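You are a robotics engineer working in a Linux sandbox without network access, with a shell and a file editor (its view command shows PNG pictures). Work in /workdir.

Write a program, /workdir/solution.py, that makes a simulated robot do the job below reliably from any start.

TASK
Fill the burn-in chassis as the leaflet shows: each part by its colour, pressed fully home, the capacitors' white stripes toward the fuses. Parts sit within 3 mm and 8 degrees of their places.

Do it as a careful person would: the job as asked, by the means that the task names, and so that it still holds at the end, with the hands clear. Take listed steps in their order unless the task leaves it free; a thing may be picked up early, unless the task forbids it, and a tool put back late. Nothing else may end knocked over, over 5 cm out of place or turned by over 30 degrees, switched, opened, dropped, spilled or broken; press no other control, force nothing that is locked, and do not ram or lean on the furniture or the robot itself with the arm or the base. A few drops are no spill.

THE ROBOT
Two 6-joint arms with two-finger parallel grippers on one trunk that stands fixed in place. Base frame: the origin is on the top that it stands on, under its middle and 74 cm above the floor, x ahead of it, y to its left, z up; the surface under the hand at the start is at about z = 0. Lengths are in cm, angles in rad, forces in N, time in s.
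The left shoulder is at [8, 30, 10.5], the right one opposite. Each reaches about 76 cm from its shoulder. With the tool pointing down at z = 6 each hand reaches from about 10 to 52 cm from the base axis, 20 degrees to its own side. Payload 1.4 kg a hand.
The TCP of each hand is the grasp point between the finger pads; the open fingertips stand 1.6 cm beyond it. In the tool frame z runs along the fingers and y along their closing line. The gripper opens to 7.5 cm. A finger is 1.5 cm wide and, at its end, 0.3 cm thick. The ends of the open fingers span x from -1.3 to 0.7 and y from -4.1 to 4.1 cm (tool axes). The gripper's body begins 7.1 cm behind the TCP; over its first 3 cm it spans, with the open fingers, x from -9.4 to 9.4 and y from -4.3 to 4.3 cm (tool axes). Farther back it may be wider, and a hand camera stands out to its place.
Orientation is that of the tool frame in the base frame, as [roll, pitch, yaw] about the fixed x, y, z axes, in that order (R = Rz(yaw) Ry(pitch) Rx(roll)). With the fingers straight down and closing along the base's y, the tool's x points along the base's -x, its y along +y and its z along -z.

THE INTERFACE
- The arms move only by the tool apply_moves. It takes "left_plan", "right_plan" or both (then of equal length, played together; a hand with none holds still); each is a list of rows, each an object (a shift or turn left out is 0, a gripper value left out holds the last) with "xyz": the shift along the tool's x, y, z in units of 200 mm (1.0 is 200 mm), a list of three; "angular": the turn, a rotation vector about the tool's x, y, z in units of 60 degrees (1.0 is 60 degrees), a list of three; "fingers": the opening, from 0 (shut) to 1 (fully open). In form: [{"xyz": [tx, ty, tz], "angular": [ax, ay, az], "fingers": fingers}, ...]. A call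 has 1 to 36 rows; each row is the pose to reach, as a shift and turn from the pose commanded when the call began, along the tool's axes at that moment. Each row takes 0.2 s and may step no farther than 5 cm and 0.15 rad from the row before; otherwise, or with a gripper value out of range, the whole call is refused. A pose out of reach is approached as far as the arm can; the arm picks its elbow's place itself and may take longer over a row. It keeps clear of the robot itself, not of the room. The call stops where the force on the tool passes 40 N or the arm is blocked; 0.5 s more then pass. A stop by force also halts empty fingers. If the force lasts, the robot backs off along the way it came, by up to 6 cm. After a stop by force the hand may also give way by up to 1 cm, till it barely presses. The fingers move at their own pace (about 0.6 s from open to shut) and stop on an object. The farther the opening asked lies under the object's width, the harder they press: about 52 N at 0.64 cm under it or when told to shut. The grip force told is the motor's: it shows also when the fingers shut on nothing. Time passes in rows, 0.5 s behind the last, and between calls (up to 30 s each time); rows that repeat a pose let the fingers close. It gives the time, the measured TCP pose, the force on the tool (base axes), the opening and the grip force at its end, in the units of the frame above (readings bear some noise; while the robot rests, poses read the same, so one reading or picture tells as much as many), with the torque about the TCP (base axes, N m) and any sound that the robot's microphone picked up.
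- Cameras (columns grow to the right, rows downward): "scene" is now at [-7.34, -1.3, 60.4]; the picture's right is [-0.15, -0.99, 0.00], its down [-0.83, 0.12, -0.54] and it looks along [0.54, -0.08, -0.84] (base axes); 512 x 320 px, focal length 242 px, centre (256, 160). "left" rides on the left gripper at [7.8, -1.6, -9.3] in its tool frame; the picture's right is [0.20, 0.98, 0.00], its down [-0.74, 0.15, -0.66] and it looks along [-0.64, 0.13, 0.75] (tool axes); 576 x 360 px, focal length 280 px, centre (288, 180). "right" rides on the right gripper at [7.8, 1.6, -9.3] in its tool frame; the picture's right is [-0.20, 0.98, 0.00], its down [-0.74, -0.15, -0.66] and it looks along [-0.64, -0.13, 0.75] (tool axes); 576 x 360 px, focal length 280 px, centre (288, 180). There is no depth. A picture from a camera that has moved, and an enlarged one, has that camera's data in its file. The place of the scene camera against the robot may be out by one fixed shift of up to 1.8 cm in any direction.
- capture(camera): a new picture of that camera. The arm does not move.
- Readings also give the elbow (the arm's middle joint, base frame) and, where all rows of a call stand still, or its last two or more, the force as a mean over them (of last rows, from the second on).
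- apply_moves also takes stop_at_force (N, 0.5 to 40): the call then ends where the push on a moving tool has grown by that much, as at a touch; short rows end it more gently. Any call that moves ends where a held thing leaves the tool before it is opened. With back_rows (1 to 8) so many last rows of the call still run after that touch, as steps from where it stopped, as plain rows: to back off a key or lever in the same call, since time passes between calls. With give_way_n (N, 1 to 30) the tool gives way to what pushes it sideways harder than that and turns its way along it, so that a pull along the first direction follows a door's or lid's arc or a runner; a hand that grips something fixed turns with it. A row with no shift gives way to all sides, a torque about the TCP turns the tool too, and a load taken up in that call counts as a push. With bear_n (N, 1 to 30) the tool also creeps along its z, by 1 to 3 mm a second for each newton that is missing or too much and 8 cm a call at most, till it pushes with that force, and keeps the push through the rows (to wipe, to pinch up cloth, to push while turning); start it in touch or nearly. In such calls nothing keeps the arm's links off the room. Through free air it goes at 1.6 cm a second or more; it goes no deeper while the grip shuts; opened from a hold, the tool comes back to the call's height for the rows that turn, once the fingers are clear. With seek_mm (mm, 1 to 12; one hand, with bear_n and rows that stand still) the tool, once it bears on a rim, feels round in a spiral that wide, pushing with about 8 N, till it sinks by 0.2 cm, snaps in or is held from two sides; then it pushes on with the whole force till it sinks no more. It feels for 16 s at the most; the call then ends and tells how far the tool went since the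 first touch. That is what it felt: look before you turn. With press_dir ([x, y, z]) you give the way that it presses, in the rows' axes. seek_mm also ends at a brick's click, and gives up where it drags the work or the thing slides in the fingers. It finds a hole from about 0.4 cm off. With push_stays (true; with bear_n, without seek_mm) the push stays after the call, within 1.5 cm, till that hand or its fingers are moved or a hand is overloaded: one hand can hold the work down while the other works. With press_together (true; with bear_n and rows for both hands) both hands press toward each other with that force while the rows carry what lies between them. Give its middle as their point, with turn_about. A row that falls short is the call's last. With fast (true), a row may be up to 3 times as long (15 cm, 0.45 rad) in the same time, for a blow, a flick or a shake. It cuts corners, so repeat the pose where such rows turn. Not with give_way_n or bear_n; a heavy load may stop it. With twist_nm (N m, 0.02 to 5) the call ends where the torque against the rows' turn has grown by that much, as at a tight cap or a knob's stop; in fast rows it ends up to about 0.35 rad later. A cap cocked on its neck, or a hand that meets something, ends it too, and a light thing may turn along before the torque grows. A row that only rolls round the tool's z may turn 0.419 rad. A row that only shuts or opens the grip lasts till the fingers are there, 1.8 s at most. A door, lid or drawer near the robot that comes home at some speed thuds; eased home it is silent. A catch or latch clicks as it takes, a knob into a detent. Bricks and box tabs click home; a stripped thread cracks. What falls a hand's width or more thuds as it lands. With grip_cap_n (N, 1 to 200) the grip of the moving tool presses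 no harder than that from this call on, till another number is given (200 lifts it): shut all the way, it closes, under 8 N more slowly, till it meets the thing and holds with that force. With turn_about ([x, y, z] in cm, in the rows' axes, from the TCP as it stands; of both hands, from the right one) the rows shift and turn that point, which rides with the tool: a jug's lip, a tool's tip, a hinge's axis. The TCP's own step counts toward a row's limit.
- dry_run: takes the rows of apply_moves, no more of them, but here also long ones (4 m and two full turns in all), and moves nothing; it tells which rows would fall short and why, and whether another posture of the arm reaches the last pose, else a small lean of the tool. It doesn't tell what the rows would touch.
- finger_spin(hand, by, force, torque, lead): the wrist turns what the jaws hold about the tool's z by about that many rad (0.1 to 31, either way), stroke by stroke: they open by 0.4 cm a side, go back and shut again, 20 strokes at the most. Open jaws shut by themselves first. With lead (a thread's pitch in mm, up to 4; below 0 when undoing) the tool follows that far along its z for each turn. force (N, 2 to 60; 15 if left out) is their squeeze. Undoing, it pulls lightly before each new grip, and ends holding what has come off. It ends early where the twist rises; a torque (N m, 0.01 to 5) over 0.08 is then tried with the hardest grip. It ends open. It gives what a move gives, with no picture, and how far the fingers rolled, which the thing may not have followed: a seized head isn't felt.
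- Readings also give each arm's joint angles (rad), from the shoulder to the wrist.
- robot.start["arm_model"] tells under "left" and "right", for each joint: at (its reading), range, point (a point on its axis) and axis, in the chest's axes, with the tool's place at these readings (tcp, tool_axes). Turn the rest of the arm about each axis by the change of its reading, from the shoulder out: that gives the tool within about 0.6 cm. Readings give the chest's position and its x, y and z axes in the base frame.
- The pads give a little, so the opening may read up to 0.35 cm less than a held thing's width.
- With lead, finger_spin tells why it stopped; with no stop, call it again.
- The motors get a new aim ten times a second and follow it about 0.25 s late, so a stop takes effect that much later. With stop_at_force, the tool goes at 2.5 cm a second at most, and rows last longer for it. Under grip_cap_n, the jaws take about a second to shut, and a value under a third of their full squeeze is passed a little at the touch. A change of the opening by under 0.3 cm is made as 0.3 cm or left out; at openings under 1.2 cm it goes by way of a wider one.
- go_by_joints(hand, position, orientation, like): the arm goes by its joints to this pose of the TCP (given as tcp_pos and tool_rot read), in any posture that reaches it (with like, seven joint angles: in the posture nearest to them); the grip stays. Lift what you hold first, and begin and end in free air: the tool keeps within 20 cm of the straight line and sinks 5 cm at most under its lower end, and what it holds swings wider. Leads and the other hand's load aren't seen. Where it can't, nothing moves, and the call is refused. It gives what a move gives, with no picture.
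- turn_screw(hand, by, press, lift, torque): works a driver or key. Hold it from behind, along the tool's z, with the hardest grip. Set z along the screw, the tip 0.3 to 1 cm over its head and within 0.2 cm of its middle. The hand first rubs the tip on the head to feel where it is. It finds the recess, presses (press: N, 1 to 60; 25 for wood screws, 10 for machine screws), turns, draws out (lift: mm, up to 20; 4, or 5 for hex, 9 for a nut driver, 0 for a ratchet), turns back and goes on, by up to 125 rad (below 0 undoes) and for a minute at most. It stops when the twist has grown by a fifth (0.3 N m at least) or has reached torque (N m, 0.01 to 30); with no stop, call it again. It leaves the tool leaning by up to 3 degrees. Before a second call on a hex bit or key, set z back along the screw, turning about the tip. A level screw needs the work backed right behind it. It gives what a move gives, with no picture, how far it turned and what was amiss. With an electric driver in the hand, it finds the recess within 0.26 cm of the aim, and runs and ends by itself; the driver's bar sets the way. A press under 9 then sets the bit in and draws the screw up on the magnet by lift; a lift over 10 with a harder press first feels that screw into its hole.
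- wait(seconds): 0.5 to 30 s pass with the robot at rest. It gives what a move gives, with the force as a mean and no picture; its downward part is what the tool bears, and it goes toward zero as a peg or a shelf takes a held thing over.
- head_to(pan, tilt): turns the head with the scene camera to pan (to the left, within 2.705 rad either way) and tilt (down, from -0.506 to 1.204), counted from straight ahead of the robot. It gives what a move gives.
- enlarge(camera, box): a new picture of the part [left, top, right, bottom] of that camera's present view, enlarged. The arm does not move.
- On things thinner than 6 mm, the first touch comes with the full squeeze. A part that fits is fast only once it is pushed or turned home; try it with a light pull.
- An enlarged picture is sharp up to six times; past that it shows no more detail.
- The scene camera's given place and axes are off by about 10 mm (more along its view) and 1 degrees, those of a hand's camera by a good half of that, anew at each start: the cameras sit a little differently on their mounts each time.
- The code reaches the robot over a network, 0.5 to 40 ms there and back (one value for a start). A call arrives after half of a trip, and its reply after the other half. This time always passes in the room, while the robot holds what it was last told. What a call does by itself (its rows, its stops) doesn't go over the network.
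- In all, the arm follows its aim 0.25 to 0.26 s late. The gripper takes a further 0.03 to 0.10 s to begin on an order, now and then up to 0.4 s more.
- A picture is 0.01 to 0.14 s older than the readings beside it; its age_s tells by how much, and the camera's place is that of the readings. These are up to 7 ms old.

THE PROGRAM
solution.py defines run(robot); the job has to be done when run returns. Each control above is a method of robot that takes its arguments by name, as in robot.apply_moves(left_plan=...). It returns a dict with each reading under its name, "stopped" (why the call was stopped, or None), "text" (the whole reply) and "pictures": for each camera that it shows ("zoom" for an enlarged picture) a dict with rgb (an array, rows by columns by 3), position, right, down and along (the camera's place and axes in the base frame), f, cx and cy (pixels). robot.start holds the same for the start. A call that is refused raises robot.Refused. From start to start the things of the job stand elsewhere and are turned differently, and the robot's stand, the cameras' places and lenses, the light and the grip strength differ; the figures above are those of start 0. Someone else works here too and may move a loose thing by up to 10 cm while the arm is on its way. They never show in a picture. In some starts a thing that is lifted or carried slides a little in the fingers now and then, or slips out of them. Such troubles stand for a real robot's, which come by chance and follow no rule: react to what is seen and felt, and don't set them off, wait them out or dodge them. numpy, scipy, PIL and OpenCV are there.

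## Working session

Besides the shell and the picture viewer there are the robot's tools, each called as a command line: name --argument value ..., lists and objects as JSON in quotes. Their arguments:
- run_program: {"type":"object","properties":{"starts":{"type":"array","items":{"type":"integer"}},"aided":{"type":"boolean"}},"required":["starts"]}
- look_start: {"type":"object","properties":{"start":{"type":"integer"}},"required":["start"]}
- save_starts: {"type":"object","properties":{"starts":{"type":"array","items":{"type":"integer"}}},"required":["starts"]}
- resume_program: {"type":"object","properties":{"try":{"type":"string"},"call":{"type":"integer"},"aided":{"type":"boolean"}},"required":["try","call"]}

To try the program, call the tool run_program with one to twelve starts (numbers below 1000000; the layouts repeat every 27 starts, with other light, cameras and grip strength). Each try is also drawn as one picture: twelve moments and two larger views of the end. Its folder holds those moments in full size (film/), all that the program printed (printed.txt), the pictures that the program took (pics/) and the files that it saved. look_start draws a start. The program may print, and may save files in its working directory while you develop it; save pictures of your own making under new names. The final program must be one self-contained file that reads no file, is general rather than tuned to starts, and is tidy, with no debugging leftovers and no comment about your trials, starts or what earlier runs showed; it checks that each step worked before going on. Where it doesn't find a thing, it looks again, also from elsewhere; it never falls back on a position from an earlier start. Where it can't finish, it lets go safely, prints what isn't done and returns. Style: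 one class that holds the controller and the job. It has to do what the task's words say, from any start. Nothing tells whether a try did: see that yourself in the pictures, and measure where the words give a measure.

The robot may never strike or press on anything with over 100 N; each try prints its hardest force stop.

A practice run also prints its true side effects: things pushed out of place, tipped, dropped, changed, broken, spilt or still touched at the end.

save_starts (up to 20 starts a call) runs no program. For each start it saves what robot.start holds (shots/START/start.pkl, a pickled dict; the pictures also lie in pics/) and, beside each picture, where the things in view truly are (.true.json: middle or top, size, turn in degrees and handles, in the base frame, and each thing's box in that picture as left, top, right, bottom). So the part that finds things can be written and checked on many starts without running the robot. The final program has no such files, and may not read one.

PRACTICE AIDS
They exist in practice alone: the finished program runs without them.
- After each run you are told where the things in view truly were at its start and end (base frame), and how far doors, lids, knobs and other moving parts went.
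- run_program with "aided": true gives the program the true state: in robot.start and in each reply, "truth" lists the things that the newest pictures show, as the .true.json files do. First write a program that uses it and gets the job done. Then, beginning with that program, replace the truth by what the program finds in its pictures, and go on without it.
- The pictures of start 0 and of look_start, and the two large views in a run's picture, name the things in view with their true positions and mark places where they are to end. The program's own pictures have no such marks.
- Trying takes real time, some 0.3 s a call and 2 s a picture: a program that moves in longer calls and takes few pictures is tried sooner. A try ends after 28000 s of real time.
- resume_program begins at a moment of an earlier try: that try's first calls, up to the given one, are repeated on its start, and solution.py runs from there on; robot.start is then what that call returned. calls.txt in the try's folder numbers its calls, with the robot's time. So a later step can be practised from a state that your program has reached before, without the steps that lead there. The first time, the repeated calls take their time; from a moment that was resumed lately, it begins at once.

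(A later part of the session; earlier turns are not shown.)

```bash
cd /workdir && ls && ls src dev && wc -l src/* && cat src/00_head.py src/10_geom.py
```

```text
__pycache__
dev
pics
runs
shots
solution.py
src
start0
dev:
base.py
ctl.py
data.py
e1.py
e10.py
e11.py
e12.py
e13.py
e2.py
e3.py
e4.py
e5.py
e6.py
e7.py
e8.py
e9.py
fitcal.py
harness.py
kin.py
lib.py
mk.sh
mont.py
s1.py
t1.py
t2.py
t3.py
t4.py
t5.py
vis0.py
vis1.py

src:
00_head.py
10_geom.py
20_models.py
25_hand.py
30_vision.py
50_ctl.py
   18 src/00_head.py
  178 src/10_geom.py
  160 src/20_models.py
   48 src/25_hand.py
  342 src/30_vision.py
   52 src/50_ctl.py
  798 total
"""Fill the burn-in chassis as its leaflet shows.

Each part is found with the head and hand cameras, picked up however it lies, passed from
hand to hand until it is held pins down, lined up over its socket by eye and pressed home.

Lengths are in cm. The world frame lies on the table under the middle of the chassis, with x
from the fuses to the capacitors. A part's frame lies in the middle of its body, with z along
its pins and, on a capacitor, x toward the stripe.
"""
from itertools import product
from types import SimpleNamespace as Record

import cv2
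import numpy as np
from scipy.optimize import least_squares
from scipy.spatial import ConvexHull
from scipy.spatial.transform import Rotation


# ---------------------------------------------------------------- geometry

EX, EY, EZ = np.eye(3)
DOWN = np.diag([-1.0, 1.0, -1.0])
HALF_TURN = np.diag([-1.0, -1.0, 1.0, 1.0])


def length(v):
    return np.linalg.norm(v, axis=-1)


def unit(v):
    return v / np.maximum(length(v), 1e-9)[..., None]


def ramp(x, low, high):
    return np.clip((x - low) / (high - low), 0, 1)


def turn(vector):
    """Rotation matrices of rotation vectors."""
    vector = np.array(vector, float)
    return Rotation.from_rotvec(vector.reshape(-1, 3)).as_matrix().reshape(vector.shape + (3,))


def about(axis, angle):
    return turn(np.asarray(angle, float)[..., None] * axis)


def rotvec(matrix):
    return Rotation.from_matrix(matrix.reshape(-1, 3, 3)).as_rotvec().reshape(matrix.shape[:-1])


def rigid(rotation=np.eye(3), at=(0, 0, 0)):
    """Poses from rotations and positions."""
    at = np.asarray(at, float)
    pose = np.zeros(np.broadcast_shapes(rotation.shape[:-2], at.shape[:-1]) + (4, 4))
    pose[..., :3, :3], pose[..., :3, 3], pose[..., 3, 3] = rotation, at, 1
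    return pose


def shift(vector):
    return rigid(at=vector)


def invert(pose):
    back = pose[..., :3, :3].swapaxes(-1, -2)
    return rigid(back, -(back @ pose[..., :3, 3:])[..., 0])


def carry(pose, points):
    """The points (n, 3) as each of the poses carries them."""
    return np.asarray(points) @ pose[..., :3, :3].swapaxes(-1, -2) + pose[..., None, :3, 3]


def nudge(pose, step):
    """The pose shifted by step[:3] and turned about its own origin by step[3:]."""
    step = np.asarray(step, float)
    return rigid(turn(step[..., 3:]) @ pose[..., :3, :3], pose[..., :3, 3] + step[..., :3])


def gap(start, end):
    """The step that nudges one pose to the other."""
    spin = rotvec(end[..., :3, :3] @ start[..., :3, :3].swapaxes(-1, -2))
    return np.concatenate([end[..., :3, 3] - start[..., :3, 3], spin], -1)


def grid(*axes):
    return np.stack(np.meshgrid(*axes, indexing="ij"), -1).reshape(-1, len(axes)).astype(float)


def corners(centre, half):
    return np.asarray(centre) + grid(*[(-h, h) for h in half])


def drum(radius, levels, sides=12, centre=(0, 0)):
    """Corner points of an upright cylinder."""
    angle, z = grid(np.arange(sides) * 2 * np.pi / sides, levels).T
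    return np.c_[centre[0] + radius * np.cos(angle), centre[1] + radius * np.sin(angle), z]


def solid(points):
    """The convex body spanned by the points: its corners and its face planes."""
    planes = np.unique(ConvexHull(points).equations.round(4) + 0.0, axis=0)
    return Record(points=np.asarray(points, float), planes=planes)


def moved(body, pose):
    return Record(points=carry(pose, body.points), planes=body.planes @ invert(pose))


def distance(bodies, points, limit=3.0):
    """How far each point is outside the nearest body, up to the limit; negative inside."""
    flat = np.ascontiguousarray(points.reshape(-1, 3).T, np.float32)
    nearest = np.full(flat.shape[1], limit, np.float32)
    for body in bodies:
        near = np.ones(len(nearest), bool)
        for axis, low, high in zip(flat, body.points.min(0), body.points.max(0)):
            near &= (axis > np.float32(low - limit)) & (axis < np.float32(high + limit))
        index = np.flatnonzero(near)
        planes = body.planes.astype(np.float32)
        outside = (planes[:, :3] @ flat.take(index, 1) + planes[:, 3:]).max(0)
        nearest[index] = np.minimum(nearest[index], outside)
    return nearest.reshape(points.shape[:-1])


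def pierce(body, origin, rays):
    """How many ray lengths from the origin each ray enters the body; infinite if it misses."""
    height = body.planes[:, :3] @ origin + body.planes[:, 3]
    rate = body.planes[:, :3] @ rays.T + 1e-12
    cross = -height[:, None] / rate
    enter = np.where(rate < 0, cross, 0).max(0)
    leave = np.where(rate > 0, cross, np.inf).min(0)
    return np.where(enter < leave, enter, np.inf)


# ---------------------------------------------------------------- arm kinematics

JOINTS = [0, 1, 3, 4, 5, 6]


def make_chain(model, chest):
    """An arm's kinematics. Its joints count from the posture of the model, wrist squared."""
    axes = unit(np.array(model["axis"])[JOINTS]) @ chest[:3, :3].T
    signs = np.sign(np.sum(axes * [EZ, EY, EY, EY, -EX, -EZ], 1))
    limits = (np.array(model["range"]) - np.array(model["at"])[:, None])[JOINTS]
    limits = np.sort(limits * signs[:, None], 1)
    tool = Rotation.from_matrix(np.array(model["tool_axes"]).T).as_matrix()
    chain = Record(axes=axes * signs[:, None], tool=chest @ rigid(tool, model["tcp"]),
                   points=carry(chest, np.array(model["point"])[JOINTS]))
    square = np.arcsin(chain.axes[5] @ chain.axes[1]) * np.eye(6)[4]
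    chain.tool, chain.points, chain.axes = forward(chain, square)
    chain.low, chain.high = limits.T - square
    points, axes = chain.points, chain.axes
    chain.wrist = points[5] + axes[5] * ((points[4] - points[5]) @ axes[5])
    return chain


def forward(chain, q):
    """The tool's pose, and a point and the axis of each joint, at these joint angles."""
    pose, points, axes = rigid(at=np.zeros(q.shape[:-1] + (3,))), [], []
    for i, (point, axis) in enumerate(zip(chain.points, chain.axes)):
        points.append(pose[..., :3, :3] @ point + pose[..., :3, 3])
        axes.append(pose[..., :3, :3] @ axis)
        spin = about(axis, q[..., i])
        pose = pose @ rigid(spin, point - spin @ point)
    return pose @ chain.tool, np.stack(points, -2), np.stack(axes, -2)


def inverse(chain, pose):
    """The joint angles for tool poses, and whether the arm is long enough for them."""
    points, axes = chain.points, chain.axes
    side, out = axes[1], np.cross(axes[1], axes[0])
    motion = pose @ invert(chain.tool)
    wrist = motion[..., :3, :3] @ chain.wrist + motion[..., :3, 3] - points[0]
    radius = np.maximum(np.hypot(wrist @ out, wrist @ side), 1.0)
    offset = (chain.wrist - points[0]) @ side
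    swing = np.arctan2(wrist @ side, wrist @ out) - np.arcsin(offset / radius)
    basis = np.array([axes[4], axes[1], axes[5]])
    rest = basis @ about(axes[0], -swing) @ motion[..., :3, :3] @ basis.T
    pitch = np.arctan2(rest[..., 0, 2], rest[..., 2, 2])
    yaw = -np.arcsin(np.clip(rest[..., 1, 2], -1, 1))
    roll = np.arctan2(rest[..., 1, 0], rest[..., 1, 1])
    shoulder, elbow, bend, end = (np.r_[points[1:4], [chain.wrist]] - points[0]) @ (out + 1j * axes[0])
    goal = radius + 1j * (wrist @ axes[0]) - (end - bend) * np.exp(-1j * pitch) - shoulder
    upper, fore = elbow - shoulder, bend - elbow
    cosine = (abs(goal) ** 2 - abs(upper) ** 2 - abs(fore) ** 2) / (2 * abs(upper * fore))
    fold = np.arccos(np.clip(cosine, -1, 1)) + np.angle(fore / upper)
    lift = -np.angle(goal / (upper + fore * np.exp(-1j * fold)))
    flex = (pitch - lift - fold + np.pi) % (2 * np.pi) - np.pi
    return np.stack([swing, lift, fold, flex, yaw, roll], -1), abs(cosine) < 1


def jacobian(chain, q, point):
    """How a point that rides with the tool shifts, and how the tool turns, with each joint."""
    _, points, axes = forward(chain, q)
    return np.r_[np.cross(axes, point - points).T, axes.T]
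```

```bash
cd /workdir && cat src/20_models.py src/25_hand.py src/50_ctl.py
```

```text
# ---------------------------------------------------------------- the kit

SOCKET_TOP = 4.2
PANEL_TOP = 3.65
BOARD_TOP = 0.8
STRIPE = 0.48  # half the angle that a capacitor's stripe spans
DISC = 0.87  # radius of the bare metal on a capacitor's top

# half: half sizes of the body; pins: x, y and half sizes of each pin; pin: their length.
KINDS = {
    "capacitor": Record(half=(1.24, 1.24, 1.97), bevel=0.15, pin=0.86, socket=(1.6, 1.6),
                        pins=[(x, 0, 0.08, 0.08) for x in (-0.5, 0.5)]),
    "relay": Record(half=(1.3, 1.4, 1.5), bevel=0.17, pin=1.1, socket=(1.7, 1.8),
                    pins=[(x, 0, 0.04, 0.26) for x in (-0.75, 0.75)]
                    + [(0, y, 0.26, 0.04) for y in (-0.8, 0.8)]),
    "link": Record(half=(0.6, 1.55, 1.29), bevel=0.33, pin=1.6, socket=(1.6, 1.9),
                   pins=[(0, y, 0.16, 0.16) for y in (-0.95, 0.95)]),
    "fuse": Record(half=(0.44, 1.45, 1.12), bevel=0.1, pin=1.16, socket=(1.6, 1.9),
                   pins=[(0, y, 0.04, 0.36) for y in (-0.8, 0.8)]),
}
FLANGE = Record(centre=(0, 0, -0.93), half=(0.53, 1.54, 0.19))  # the rim on a fuse's top

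# The sockets, in the order of the leaflet's steps.
SOCKETS = {
    "C1": ("capacitor", 5.3, 10.8), "C2": ("capacitor", 5.3, 5.4),
    "C3": ("capacitor", 5.3, 0.0), "C4": ("capacitor", 5.3, -5.4),
    "K1": ("relay", -0.1, 8.1), "K2": ("relay", -0.1, 2.7), "K3": ("relay", -0.1, -2.7),
    "J1": ("link", 5.3, -10.8), "J2": ("link", -0.1, -10.8),
    "F1": ("fuse", -5.3, 10.8), "F2": ("fuse", -5.3, 5.4),
    "F3": ("fuse", -5.3, 0.0), "F4": ("fuse", -5.3, -5.4),
}
HOLE_PLAY = 0.1  # how far a hole is wider than its pin on each side
CHASSIS_HALF = (8.7, 14.2)
HOLDERS = [(9, 19), (9, 25), (9, -19), (9, -25), (1, 19), (1, 25.5), (1, -19), (1, -25.5),
           (-7, 19), (-7, 25.5), (-7, -19), (-7, -25.5), (-12.5, 19)]

TINT, PALE, METAL = range(3)  # what a patch of surface looks like


def block(x, y, half, low, high):
    return corners((x, y, (low + high) / 2), (*half, (high - low) / 2))


def rounded(centre, half, bevel):
    """Points on the corners of a box with rounded edges."""
    ball = unit(grid(*[(0, 0.45, 1)] * 3)[1:]) * bevel + np.subtract(half, bevel)
    return np.concatenate([centre + ball * signs for signs in corners((0, 0, 0), (1, 1, 1))])


def spread(half, step):
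    """The middles of equal pieces, about a step long, of the range from -half to half."""
    count = max(1, round(2 * half / step))
    return ((np.arange(count) + 0.5) / count * 2 - 1) * half


def box_skin(centre, half, step, look):
    """Patches on a box, as rows of position, normal, area and look."""
    faces = []
    for axis, sign in product(range(3), (-1, 1)):
        points = grid(*[[sign * h] if i == axis else spread(h, step) for i, h in enumerate(half)])
        area = 4 * np.prod(half) / half[axis] / len(points)
        faces.append(np.c_[points + centre, np.tile([*np.eye(3)[axis] * sign, area, look], (len(points), 1))])
    return np.concatenate(faces)


def on_stripe(points, margin=0.0):
    return (abs(np.arctan2(points[:, 1], points[:, 0])) < STRIPE + margin) & (points[:, 2] < 1.35)


def part_skin(name, step):
    """Patches on a part's body and pins."""
    kind = KINDS[name]
    skin = box_skin((0, 0, 0), kind.half, step, TINT)
    if name == "capacitor":
        radius, _, half = kind.half
        ends = skin[(skin[:, 5] != 0) & (length(skin[:, :2]) < radius)]
        ends[(ends[:, 2] < 0) & (length(ends[:, :2]) < DISC), 7] = PALE
        angle, z = grid(spread(np.pi, step / radius), spread(half, step)).T
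        out = np.c_[np.cos(angle), np.sin(angle)]
        area = np.full(len(z), 4 * np.pi * radius * half / len(z))
        skin = np.r_[ends, np.c_[out * radius, z, out, 0 * z, area, 0 * z]]
        skin[on_stripe(skin), 7] = PALE
    pins = [box_skin((x, y, kind.half[2] + kind.pin / 2), (hx, hy, kind.pin / 2), step * 0.8, METAL)
            for x, y, hx, hy in kind.pins]
    return np.concatenate([skin] + pins)


def ring_marks(centre, radius, normal, count):
    """The edge of a round mark, as rows of position, direction into the mark and normal."""
    out = drum(1, [0], count)
    return np.c_[centre + out * radius, -out, np.tile(normal, (count, 1))]


def part_shape(name):
    """What the cameras and the planner know of a kind of part."""
    kind = KINDS[name]
    radius, _, half = kind.half
    pieces, marks = [rounded((0, 0, 0), kind.half, kind.bevel)], np.zeros((0, 9))
    body = corners((0, 0, 0), kind.half)
    if name == "fuse":
        pieces.append(rounded(FLANGE.centre, FLANGE.half, kind.bevel))
    if name == "capacitor":
        body = drum(radius, (-half, half))
        pieces = [np.concatenate([
            drum(radius - kind.bevel * (1 - np.cos(a)), np.array([-1, 1]) * (half - kind.bevel * (1 - np.sin(a))), 48)
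            for a in np.linspace(0, np.pi / 2, 4)])]
        marks = ring_marks(-half * EZ, DISC, -EZ, 36)
        marks = marks[~on_stripe(marks, 0.2)]
        for sign, z in product((-1, 1), np.linspace(-1.6, 1.0, 20)):
            out, along, _ = about(EZ, sign * STRIPE).T
            marks = np.r_[marks, [[*out * radius + z * EZ, *-sign * along, *out]]]
    pins = np.concatenate([block(x, y, (hx, hy), half, half + kind.pin) for x, y, hx, hy in kind.pins])
    skin = part_skin(name, 1.1)
    return Record(name=name, half=np.array(kind.half), pieces=pieces, marks=marks, body=solid(body),
                  pins=solid(pins), coarse=part_skin(name, 0.42), fine=part_skin(name, 0.14),
                  probes=np.r_[body, skin[skin[:, 7] != METAL, :3]])


def chassis_shape():
    """The white sockets with their holes, on the green panel."""
    pieces, marks = [], []
    xy = grid(spread(CHASSIS_HALF[0] - 0.3, 0.9), spread(CHASSIS_HALF[1] - 0.3, 0.9))
    white = np.zeros(len(xy), bool)
    for name, x, y in SOCKETS.values():
        kind = KINDS[name]
        pieces.append(block(x, y, kind.socket, PANEL_TOP, SOCKET_TOP))
        white |= (abs(xy - (x, y)) < kind.socket).all(1)
        for px, py, hx, hy in kind.pins:
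            centre = np.array([x + px, y + py, SOCKET_TOP])
            if hx == hy:
                marks.append(ring_marks(centre, hx + HOLE_PLAY, EZ, 10))
            else:
                rim = box_skin(centre, (hx + HOLE_PLAY, hy + HOLE_PLAY, 1e-3), 0.25, 0)
                rim = rim[rim[:, 5] == 0]
                marks.append(np.c_[rim[:, :3], -rim[:, 3:6], np.tile(EZ, (len(rim), 1))])
    skin = np.c_[xy, np.where(white, SOCKET_TOP, PANEL_TOP), np.tile([*EZ, 0.8], (len(xy), 1)),
                 np.where(white, PALE, TINT)]
    return Record(name="chassis", pieces=pieces, marks=np.concatenate(marks), coarse=skin, fine=skin)


def home_pose(socket):
    """The pose of a part that is fully home in the socket."""
    name, x, y = SOCKETS[socket]
    return rigid(DOWN, (x, y, SOCKET_TOP + KINDS[name].half[2]))


def fixtures():
    """The table, the kit board with its holders, and the chassis."""
    blocks = [block(0, 0, (90, 90), -5, 0), block(-1, 0, (16, 36), -1, BOARD_TOP),
              block(0, 0, CHASSIS_HALF, 0, PANEL_TOP)]
    blocks += [block(x, y, KINDS[name].socket, 0, SOCKET_TOP) for name, x, y in SOCKETS.values()]
    blocks += [block(x, y, (1.9, 1.6) if (x, y) == (9, -19) else (1.6, 1.9), 0, 2.6) for x, y in HOLDERS]
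    return [solid(points) for points in blocks]


SHAPES = {name: part_shape(name) for name in KINDS}
CHASSIS = chassis_shape()
FIXTURES = fixtures()


# ---------------------------------------------------------------- the gripper, in its tool frame

TIP = 1.6  # how far the fingertips stand beyond the TCP
# Cross sections of a finger: z, least and greatest x, and thickness.
FINGER = np.array([(TIP, -0.55, 0.65, 0.3), (-0.7, -2.6, 0.7, 0.7), (-4.9, -7.3, 0.7, 2.3), (-6.5, -10.0, 0.7, 2.3)])
PALM = Record(centre=(-4.4, 0, -8.0), half=(5.2, 4.4, 2.1))
MOTOR = Record(centre=(-4.4, 0, -15.5), half=(3.2, 3.2, 5.5))


def camera_blocks(side):
    return [Record(centre=(8.0, 1.4 * side, -9.6), half=(2.0, 2.2, 2.2)),
            Record(centre=(3.0, 0.7 * side, -10.6), half=(3.5, 2.2, 1.2))]


def finger_bodies(width, opened=0.0):
    """The fingers at this opening, with the room that they take in opening further."""
    sections = [np.array([(x, y, z) for x in (low, high) for y in (width / 2, width / 2 + thick + opened)])
                for z, low, high, thick in FINGER]
    return [solid(np.r_[a, b] * (1, sign, 1)) for a, b in zip(sections, sections[1:]) for sign in (-1, 1)]


def hand_bodies(width, sides, opened=0.0):
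    """The gripper as convex bodies, with a camera on each of the given sides."""
    blocks = [PALM, MOTOR] + [piece for side in sides for piece in camera_blocks(side)]
    return finger_bodies(width, opened) + [solid(corners(b.centre, b.half)) for b in blocks]


def finger_points(width, opened=0.0):
    """Points all over the fingers, closest together at their tips."""
    points = []
    for z in TIP - np.array([0, 0.4, 0.8, 1.2, 1.7, 2.3, 3.0, 3.8, 4.7, 5.6, 6.5]):
        low, high, thick = (np.interp(-z, -FINGER[:, 0], FINGER[:, i]) for i in (1, 2, 3))
        across = np.linspace(low, high, 3 if z > 0.5 else 5)
        points.append(grid(across, (width / 2, width / 2 + thick + opened), [z]))
    points = np.concatenate(points)
    return np.r_[points, points * (1, -1, 1)]


def bulk_points(sides):
    """Points on the rest of the gripper."""
    blocks = [PALM, MOTOR] + [piece for side in sides for piece in camera_blocks(side)]
    points = []
    for piece in blocks:
        cells = grid(*[np.linspace(-1, 1, 2 + int(h / 1.6)) for h in piece.half])
        points.append(piece.centre + cells[abs(cells).max(1) == 1] * piece.half)
    return np.concatenate(points)


class ChassisFiller:
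    """The controller of both arms and the job."""

    def __init__(self, robot):
        self.robot = robot
        start = robot.start
        chest = rigid(np.array(start["chest axes"]).T, start["chest position"])
        self.arms = [Record(name=name, chain=make_chain(start["arm_model"][name], chest))
                     for name in ("left", "right")]
        self.read(start)

    # ------------------------------------------------------------ joint control

    def read(self, reply):
        """Take in the readings of a reply."""
        for arm in self.arms:
            spin = Rotation.from_euler("xyz", reply[arm.name + "_tool_rot"]).as_matrix()
            arm.q = inverse(arm.chain, rigid(spin, reply[arm.name + "_tcp_pos"]))[0]
            arm.width = reply[arm.name + "_width"]
            arm.force = np.array(reply[arm.name + "_wrist_force"])

    def anchor(self, arm):
        """Command the pose that the arm is in, so that later rows start from a known pose."""
        arm.aim = np.clip(arm.q, arm.chain.low + 0.01, arm.chain.high - 0.01)
        pose = forward(arm.chain, arm.aim)[0]
        self.read(self.robot.go_by_joints(
            hand=arm.name, position=pose[:3, 3].tolist(),
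            orientation=Rotation.from_matrix(pose[:3, :3]).as_euler("xyz").tolist()))

    def play(self, arm, aims, opening=None, **options):
        """Send the joints through these aims; a move that is cut short is a setback."""
        path = [arm.aim]
        for aim in np.clip(aims, arm.chain.low + 0.005, arm.chain.high - 0.005):
            poses = forward(arm.chain, np.linspace(path[-1], aim, 9))[0]
            steps = gap(poses[:-1], poses[1:])
            rows = 8 * max(length(steps[:, :3]).max() / 4.6, length(steps[:, 3:]).max() / 0.14)
            path += list(np.linspace(path[-1], aim, int(rows) + 2)[1:])
        for first in range(0, len(path) - 1, 36):
            aims = np.array(path[first:first + 37])
            poses = forward(arm.chain, aims)[0]
            plan = [{"xyz": (step[:3] / 20).tolist(), "angular": (step[3:] * 3 / np.pi).tolist()}
                    for step in gap(np.eye(4), invert(poses[0]) @ poses[1:])]
            if opening is not None:
                plan[0]["fingers"] = float(np.clip(opening / 7.5, 0, 1))
            reply = self.robot.apply_moves(**{arm.name + "_plan": plan}, **options)
            self.read(reply)
            arm.aim = aims[-1]
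            if reply["stopped"] or "out of reach" in reply["text"] or "would meet" in reply["text"]:
                self.anchor(arm)
                raise RuntimeError(reply["stopped"] or "the arm fell short")
```

```bash
cd /workdir && cat src/30_vision.py
```

```text
# ---------------------------------------------------------------- vision

# Hue, its range to either side, and least saturation, once the picture is white balanced.
HUES = {"red": (0, 10, 0.33), "orange": (23, 10, 0.27), "brown": (19, 11, 0.2),
        "yellow": (50, 9, 0.42), "blue": (220, 22, 0.33), "green": (150, 35, 0.17)}
BOARD_COLOUR = np.array([0.9, 1.0, 1.07])


def camera_pose(picture):
    axes = np.array([picture["right"], picture["down"], picture["along"]]).T
    return rigid(Rotation.from_matrix(axes).as_matrix(), picture["position"])


def make_view(picture, pose, gains):
    """A white balanced picture with its camera's pose."""
    rgb = cv2.GaussianBlur((picture["rgb"] * gains / 255).astype(np.float32), (0, 0), 0.8)
    return Record(rgb=rgb, hsv=cv2.cvtColor(rgb, cv2.COLOR_RGB2HSV), pose=pose, f=picture["f"],
                  centre=np.array([picture["cx"], picture["cy"]]) - 0.5,
                  size=np.array(rgb.shape[1::-1]), depth=np.full(rgb.shape[:2], 999, np.float32))


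def project(view, points):
    """The pixels and depths of points."""
    local = (points - view.pose[:3, 3]) @ view.pose[:3, :3]
    depth = np.maximum(local[..., 2], 0.5)
    return view.centre + view.f * local[..., :2] / depth[..., None], depth


def rays(view, pixels):
    """The rays through pixels, each one unit of depth long."""
    flat = (pixels - view.centre) / view.f
    return np.concatenate([flat, np.ones_like(flat[..., :1])], -1) @ view.pose[:3, :3].T


def on_level(view, pixels, z):
    """Where the rays through pixels meet a level plane."""
    ray = rays(view, pixels)
    return view.pose[:3, 3] + ray * (z - view.pose[2, 3]) / np.minimum(ray[..., 2:], -1e-3)


def in_frame(view, pixels, margin=0):
    return ((pixels >= margin) & (pixels <= view.size - 1 - margin)).all(-1)


def lookup(image, pixels):
    """The image's values at the pixels, given as rows by columns by 2."""
    return cv2.remap(image, pixels.astype(np.float32), None, cv2.INTER_LINEAR, borderMode=cv2.BORDER_REPLICATE)


def mask_off(view, bodies):
    """Note in the view how far off the nearest known body is at each pixel."""
    depth = np.full(view.size[::-1] // 2, 999, np.float32)
    for body in bodies:
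        pixels, depths = project(view, body.points)
        low, high = np.zeros(2, int), view.size // 2
        if depths.min() > 0.5:
            low, high = np.clip([pixels.min(0) / 2 - 1, pixels.max(0) / 2 + 2], low, high).astype(int)
        if depths.max() > 0.5 and (high > low).all():
            cells = grid(range(low[1], high[1]), range(low[0], high[0]))[:, ::-1]
            patch = depth[low[1]:high[1], low[0]:high[0]]
            hits = pierce(body, view.pose[:3, 3], rays(view, cells * 2 + 0.5))
            np.minimum(patch, hits.reshape(patch.shape), out=patch)
    view.depth = cv2.resize(depth, tuple(view.size), interpolation=cv2.INTER_NEAREST)
    return view


def tint(view, colour):
    """How surely each pixel has the colour, from 0 to 1."""
    hue, saturation, value = cv2.split(view.hsv)
    if colour == "white":
        return ramp(saturation, 0.3, 0.12) * ramp(value, 0.2, 0.6)
    middle, width, least = HUES[colour]
    sure = ramp(abs((hue - middle + 180) % 360 - 180), width + 3, width - 3)
    sure *= ramp(saturation, least - 0.06, least + 0.06) * ramp(saturation * value, 0.02, 0.05)
    vivid = np.maximum(ramp(saturation, 0.53, 0.63), ramp(value, 0.6, 0.72))
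    return sure * {"orange": 0.75 + 0.25 * vivid, "brown": 1 - vivid}.get(colour, 1)


def evidence(view, colour, scale):
    """How much each pixel speaks for a tinted, a pale or a metal surface; scale in pixels a cm."""
    _, saturation, value = cv2.split(view.hsv)
    own = tint(view, colour)
    grey = ramp(saturation, 0.13, 0.07) * ramp(value, 0.28, 0.4)
    small = cv2.resize((grey * 255).astype(np.uint8), None, fx=0.25, fy=0.25, interpolation=cv2.INTER_AREA)
    around = cv2.resize(cv2.medianBlur(small, int(scale * 0.22) * 2 + 1), tuple(view.size)) / np.float32(255)
    against = 1 - 0.5 * np.maximum(ramp(saturation, 0.4, 0.55), ramp(value, 0.3, 0.2))
    return np.stack([own - against * (1 - own), 1.1 * grey - 0.4 - 0.8 * own,
                     2.5 * np.maximum(grey - around, 0) - 0.7 * (1 - around) * (1 - grey)])


def agreement(view, maps, shape, skin, poses):
    """For each pose, the evidence summed over the pixels that the shape would cover."""
    local = (invert(view.pose) @ poses).astype(np.float32)
    patches = skin.T.astype(np.float32)
    x, y, z = (local[:, :3, :3] @ patches[:3] + local[:, :3, 3:]).swapaxes(0, 1)
    z = np.maximum(z, 0.5)
    u, v = x / z * np.float32(view.f) + np.float32(view.centre[0]), y / z * np.float32(view.f) + np.float32(view.centre[1])
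    eye = invert(local)[:, :3, 3].astype(np.float32)
    facing = eye @ patches[3:6] - (patches[:3] * patches[3:6]).sum(0)
    pins = skin[:, 7] == METAL
    if pins.any():
        way = eye[:, :, None] - patches[:3, pins] + 1e-6
        ends = (np.array([-1, 1])[:, None, None, None] * shape.half[:, None] - patches[:3, pins]) / way
        facing[:, pins] *= np.maximum(ends.min(0).max(1), 0) > ends.max(0).min(1)
    width, height = view.size
    inside = (u > 0) & (u < width - 1) & (v > 0) & (v < height - 1)
    index = np.where(inside, (v + 0.5).astype(np.int32) * width + (u + 0.5).astype(np.int32), 0)
    seen = inside & (facing > 0) & (z < view.depth.take(index) + 0.25)
    votes = maps.take(index + skin[:, 7].astype(np.int32) * width * height)
    return (votes * seen * facing * patches[6] / (z * z * z)).sum(1) * view.f ** 2


def climb(score, poses, scatter, keep, rng, rounds=12):
    """Improve the best of the poses by ever smaller random steps; the best come first."""
    values = np.concatenate([score(batch) for batch in np.array_split(poses, len(poses) // 400 + 1)])
    best = np.argsort(-values)[:keep]
    poses, values = poses[best], values[best]
    for size in np.geomspace(1, 0.15, rounds):
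        steps = rng.normal(size=(len(poses), 12, 6)) * scatter * size * (rng.random((len(poses), 12, 6)) < 0.6)
        trials = nudge(poses[:, None], steps)
        results = score(trials.reshape(-1, 4, 4)).reshape(len(poses), -1)
        better = results.max(1) > values
        poses[better] = trials[better, results.argmax(1)[better]]
        values = np.maximum(values, results.max(1))
    return poses[np.argsort(-values)]


def outline(view, shape, pose):
    """Points on the border of the shape's tinted area, and its outward normals in the picture."""
    points, normals = [], []
    covered = np.zeros(view.depth.shape, np.uint8)
    for piece in shape.pieces:
        piece = carry(pose, piece)
        pixels, depth = project(view, piece)
        if depth.min() < 2 or not in_frame(view, pixels, -20).any():
            continue
        ring = cv2.convexHull(pixels.astype(np.float32), returnPoints=False)[:, 0]
        cv2.fillConvexPoly(covered, pixels[ring].round().astype(np.int32), 1)
        ring = np.r_[ring, ring[0]]
        sides = np.diff(pixels[ring], axis=0)
        arc = np.r_[0, np.cumsum(length(sides))]
        stops = np.arange(1, arc[-1], 4.0)
        points.append(np.stack([np.interp(stops, arc, piece[ring, i]) for i in range(3)], 1))
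        normals.append(unit(sides[np.searchsorted(arc, stops) - 1]) @ [[0, -1], [1, 0]])
    if not points:
        return np.zeros((0, 3)), np.zeros((0, 2))
    points, normals = np.concatenate(points), np.concatenate(normals)
    keep = lookup(covered, (project(view, points)[0] + 2 * normals)[None])[0] == 0
    if shape.name == "capacitor":
        keep &= ~on_stripe(carry(invert(pose), points), 0.3)
    spots = carry(pose, shape.marks[:, :3])
    across, up = shape.marks[:, 3:6] @ pose[:3, :3].T, shape.marks[:, 6:] @ pose[:3, :3].T
    along = project(view, spots + 0.01 * np.cross(up, across))[0] - project(view, spots)[0]
    sight = view.pose[:3, 3] - spots
    facing = np.sum(sight * up, 1) > length(sight) * np.maximum(0.3, 9 * length(sight) / view.f)
    return np.r_[points[keep], spots[facing]], np.r_[normals[keep], unit(along[facing]) @ [[0, 1], [-1, 0]]]


def edges(view, shape, pose, inner, reach):
    """Match the outline to the picture's edges, within the reach in cm.

    Gives how each point's pixel moves along its normal as the pose is nudged, how far off its
    edge is, and how clear that is.
    """
    points, normals = outline(view, shape, pose)
    pixels, depth = project(view, points)
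    keep = in_frame(view, pixels, 5)
    if keep.any():
        for offset in (-3, 0, 4):
            keep &= depth < lookup(view.depth, (pixels + offset * normals).round()[None])[0] + 0.3
    if not keep.any():
        return np.zeros((0, 6)), np.zeros(0), np.zeros(0)
    points, normals, pixels, depth = points[keep], normals[keep], pixels[keep], depth[keep]
    span = np.maximum(reach * view.f / depth, 2)[:, None]
    steps = np.arange(-int(span.max()) - 3, int(span.max()) + 4)
    lines = pixels[:, None] + steps[:, None] * normals[:, None]
    sideways = normals[:, None, ::-1] * [1.2, -1.2]
    colours = sum(lookup(view.rgb, lines + side * sideways) for side in (-1, 0, 1)) / 3
    slope = length(colours[:, 3:-1] - colours[:, 1:-3])
    member = lookup(inner, lines)
    drop = np.clip(member[:, :-6] - member[:, 6:], 0, 1)
    before, here, after = slope[:, :-2], slope[:, 1:-1], slope[:, 2:]
    steps = steps[3:-3]
    merit = np.sqrt(here) * drop * (here >= before) * (here > after) * ramp(abs(steps), span * 2, 0)
    best = np.arange(len(points)), (merit * (abs(steps) <= span)).argmax(1)
    peak = 0.5 * (after - before)[best] / np.maximum((2 * here - before - after)[best], 1e-6)
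    clarity = ramp(drop[best], 0.15, 0.6) * ramp(here[best], 0.01, 0.08) * (merit[best] > 0)
    slant = np.sum(normals * (pixels - view.centre), 1) / view.f
    pull = (np.c_[normals, -slant] * (view.f / depth)[:, None]) @ view.pose[:3, :3].T
    return np.c_[pull, np.cross(points - pose[:3, 3], pull)], steps[best[1]] + np.clip(peak, -1, 1), clarity


def refine(views, shape, colour, pose, slack, reaches=(0.35, 0.25, 0.15, 0.08, 0.05), prior=None, shifts=None):
    """Fit the shape's outline to the views, near the prior pose by the slack of each step.

    Views after the first may be off by a shift of their own. Gives the pose, these shifts,
    how many outline points match an edge, and their share of the visible ones.
    """
    prior = pose if prior is None else prior
    inner = [tint(view, colour) for view in views]
    shifts = np.zeros((len(views), 3)) if shifts is None else shifts
    stiffness = 1 / np.r_[slack, np.full(3 * len(views) - 3, 0.1)] ** 2
    for reach in reaches:
        rows, misses, weights = [], [], []
        for i, view in enumerate(views):
            pulls, miss, clarity = edges(view, shape, shift(shifts[i]) @ pose, inner[i], reach)
            rows.append(np.concatenate([pulls] + [pulls[:, :3] * (i == k) for k in range(1, len(views))], 1))
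            misses.append(miss)
            weights.append(clarity)
        rows, misses, weights = map(np.concatenate, (rows, misses, weights))
        scale = np.maximum(length(rows[:, :3]) * reach / 3, 0.9)
        drift = np.r_[gap(prior, pose), shifts[1:].ravel()]
        step = np.zeros(len(drift))
        for _ in range(5):
            trust = weights / (1 + ((misses - rows @ step) / scale) ** 2) ** 1.5 * 0.5
            belief = stiffness / (1 + stiffness * (drift + step) ** 2 / 9)
            information = rows.T * trust @ rows + np.diag(belief)
            step = np.linalg.solve(information, rows.T * trust @ misses - belief * drift)
        pose = nudge(pose, step[:6])
        shifts[1:] += step[6:].reshape(-1, 3)
    matched = np.sum((abs(misses - rows @ step) < 1.5) & (weights > 0.2))
    return Record(pose=pose, shifts=shifts, matched=matched, share=matched / max(len(misses), 1),
                  information=information[:6, :6], misses=misses - rows @ step, weights=weights)


def fit_chassis(view, rng, scatter=None):
    """Correct the view's camera pose by the chassis; the fit, or None if it is poor."""
    pose, reaches = np.eye(4), (0.4, 0.25, 0.15, 0.08, 0.05)
    if scatter is not None:
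        maps = evidence(view, "green", view.f / 30)
        maps[PALE] = 2 * tint(view, "white") - 1
        seeds = nudge(pose, rng.normal(size=(1600, 6)) * scatter)
        pose = climb(lambda poses: agreement(view, maps, CHASSIS, CHASSIS.coarse, poses),
                     seeds, np.array(scatter) / 3, 8, rng)[0]
        reaches = (0.9, 0.7, 0.5) + reaches
    fit = refine([view], CHASSIS, "white", pose, [1, 1, 1, 0.05, 0.05, 0.05], reaches)
    if fit.matched < 70 or fit.share < 0.45:
        return None
    view.pose = invert(fit.pose) @ view.pose
    return fit


def board_colours(view):
    """The colours, with green as 1, of the kit board in a located and masked view."""
    pixels, depth = project(view, grid(spread(15, 1.5) - 1, spread(35, 1.5), [BOARD_TOP]))
    seen = in_frame(view, pixels, 2) & (depth < lookup(view.depth, pixels[None])[0] + 0.3)
    colours = lookup(view.rgb, pixels[None])[0]
    colours = colours[seen & (colours.min(1) > 0.25) & (colours.max(1) < 0.97)]
    return colours / colours[:, 1:2]


def clearance(shape, poses, bodies):
    return distance(bodies, carry(poses, shape.probes), 1.5).min(-1)


def plausibility(shape, poses, bodies):
    """How well loose parts in these poses would rest among the bodies; 0 is best."""
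    room = clearance(shape, poses, bodies)
    pins = -carry(poses, shape.pins.points)[..., 2].min(-1)
    upright = abs(poses[:, 2, :3])
    lean = np.minimum(upright[:, 2], length(upright[:, :2])) if shape.name == "capacitor" \
        else np.sqrt(np.maximum(1 - upright.max(1) ** 2, 0))
    return (-0.6 * np.maximum(np.maximum(-room - 0.15, pins), 0) - 0.15 * np.maximum(room - 0.15, 0)
            - 0.04 * ramp(lean, 0.05, 0.25))


def rate(view, shape, colour, pose):
    """A function that rates poses near the given one by the view; about 1 for a clear match."""
    scale = view.f / project(view, pose[:3, 3])[1]
    maps = evidence(view, colour, scale)
    area = shape.fine[:, 6].sum() / 4 * scale ** 2
    return lambda poses, skin: agreement(view, maps, shape, skin, poses) / area


def resting_poses(view, shape, pixel, bodies, rng):
    """Poses in which a part that shows at the pixel could rest on the bodies."""
    faces = np.r_[about(EY, np.arange(4) * np.pi / 2), about(EX, [-np.pi / 2, np.pi / 2])]
    rolls = about(EZ, np.arange(0, 6.2, np.pi / 4) if shape.name == "capacitor" else np.zeros(1))
    flat = about(EZ, np.arange(0, 6.2, np.pi / 12))[:, None, None] @ faces[:, None] @ rolls
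    spins = np.r_[flat.reshape(-1, 3, 3), Rotation.random(900, random_state=rng).as_matrix()]
    spots = np.array([on_level(view, pixel, z) for z in np.arange(0.5, 7.5, 0.4)])
    free = distance(bodies, spots) > 0.2
    poses = rigid(spins[:, None], spots[free][:10] if free.any() else spots[-1:])
    fits = clearance(shape, poses, bodies) > -0.25
    poses = poses[np.arange(len(poses)), np.where(fits.any(1), fits.argmax(1), -1)]
    return nudge(poses, rng.normal(size=(len(poses), 6)) * [0.15, 0.15, 0, 0, 0, 0])


def distinct(shape, poses, count):
    """The first few of the poses that differ in more than the part's symmetry."""
    chosen = []
    for pose in poses:
        if all(apart(shape, pose, other) > 0.45 for other in chosen) and len(chosen) < count:
            chosen.append(pose)
    return chosen


def apart(shape, first, second):
    """How far the part's corners are from each other in two poses."""
    twins = [second] if shape.name == "capacitor" else [second, second @ HALF_TURN]
    return min(length(carry(first, shape.body.points) - carry(twin, shape.body.points)).max() for twin in twins)


def variants(shape, pose):
    """The poses that have nearly the same outline as this one."""
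    if shape.name == "capacitor":
        spins = about(EY, [[0], [np.pi]]) @ about(EZ, np.arange(12) * np.pi / 6)
    else:
        spins = Rotation.create_group("O").as_matrix()
        spins = spins[abs(abs(spins) @ shape.half - shape.half).max(1) < 0.4]
    return pose @ rigid(spins.reshape(-1, 3, 3))


def best_shift(view, rater, shape, pose):
    """The shift across the line of sight that best lays the pose on the view."""
    steps = grid(*[np.linspace(-0.8, 0.8, 9)] * 2) @ view.pose[:3, :2].T
    return steps[np.argmax(rater(shift(steps) @ pose, shape.coarse) - 0.08 * length(steps))]


def fit_loose(views, shape, colour, seeds, bodies, rng):
    """The pose of a loose part that best explains the views, searched for from the seeds."""
    raters = [rate(view, shape, colour, seeds[0]) for view in views]
    scatter = np.array([0.25, 0.25, 0.2, 0.15, 0.15, 0.15])
    guesses = []
    for rater in raters:
        def score(poses):
            return rater(poses, shape.coarse) + plausibility(shape, poses, bodies)
        found = distinct(shape, climb(score, seeds, scatter, 30, rng), 4)
        twins = np.concatenate([variants(shape, pose) for pose in found[:2]])
        guesses += found + distinct(shape, climb(score, twins, scatter / 2, 16, rng, 6), 6)
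    fits = []
    for guess in distinct(shape, guesses, 20):
        shifts = np.array([best_shift(view, rater, shape, guess) for view, rater in zip(views, raters)])
        fit = refine(views, shape, colour, shift(shifts[0]) @ guess, [0.15, 0.15, 0.08, 0.06, 0.06, 0.06],
                     shifts=shifts - shifts[0])
        fit.ratings = [rater((shift(offset) @ fit.pose)[None], shape.fine)[0] for rater, offset in zip(raters, fit.shifts)]
        fit.score = np.mean(fit.ratings) + 0.15 * fit.share + plausibility(shape, fit.pose[None], bodies)[0]
        fit.score -= 0.1 * length(fit.shifts).max()
        fits.append(fit)
    return sorted(fits, key=lambda fit: -fit.score)
```

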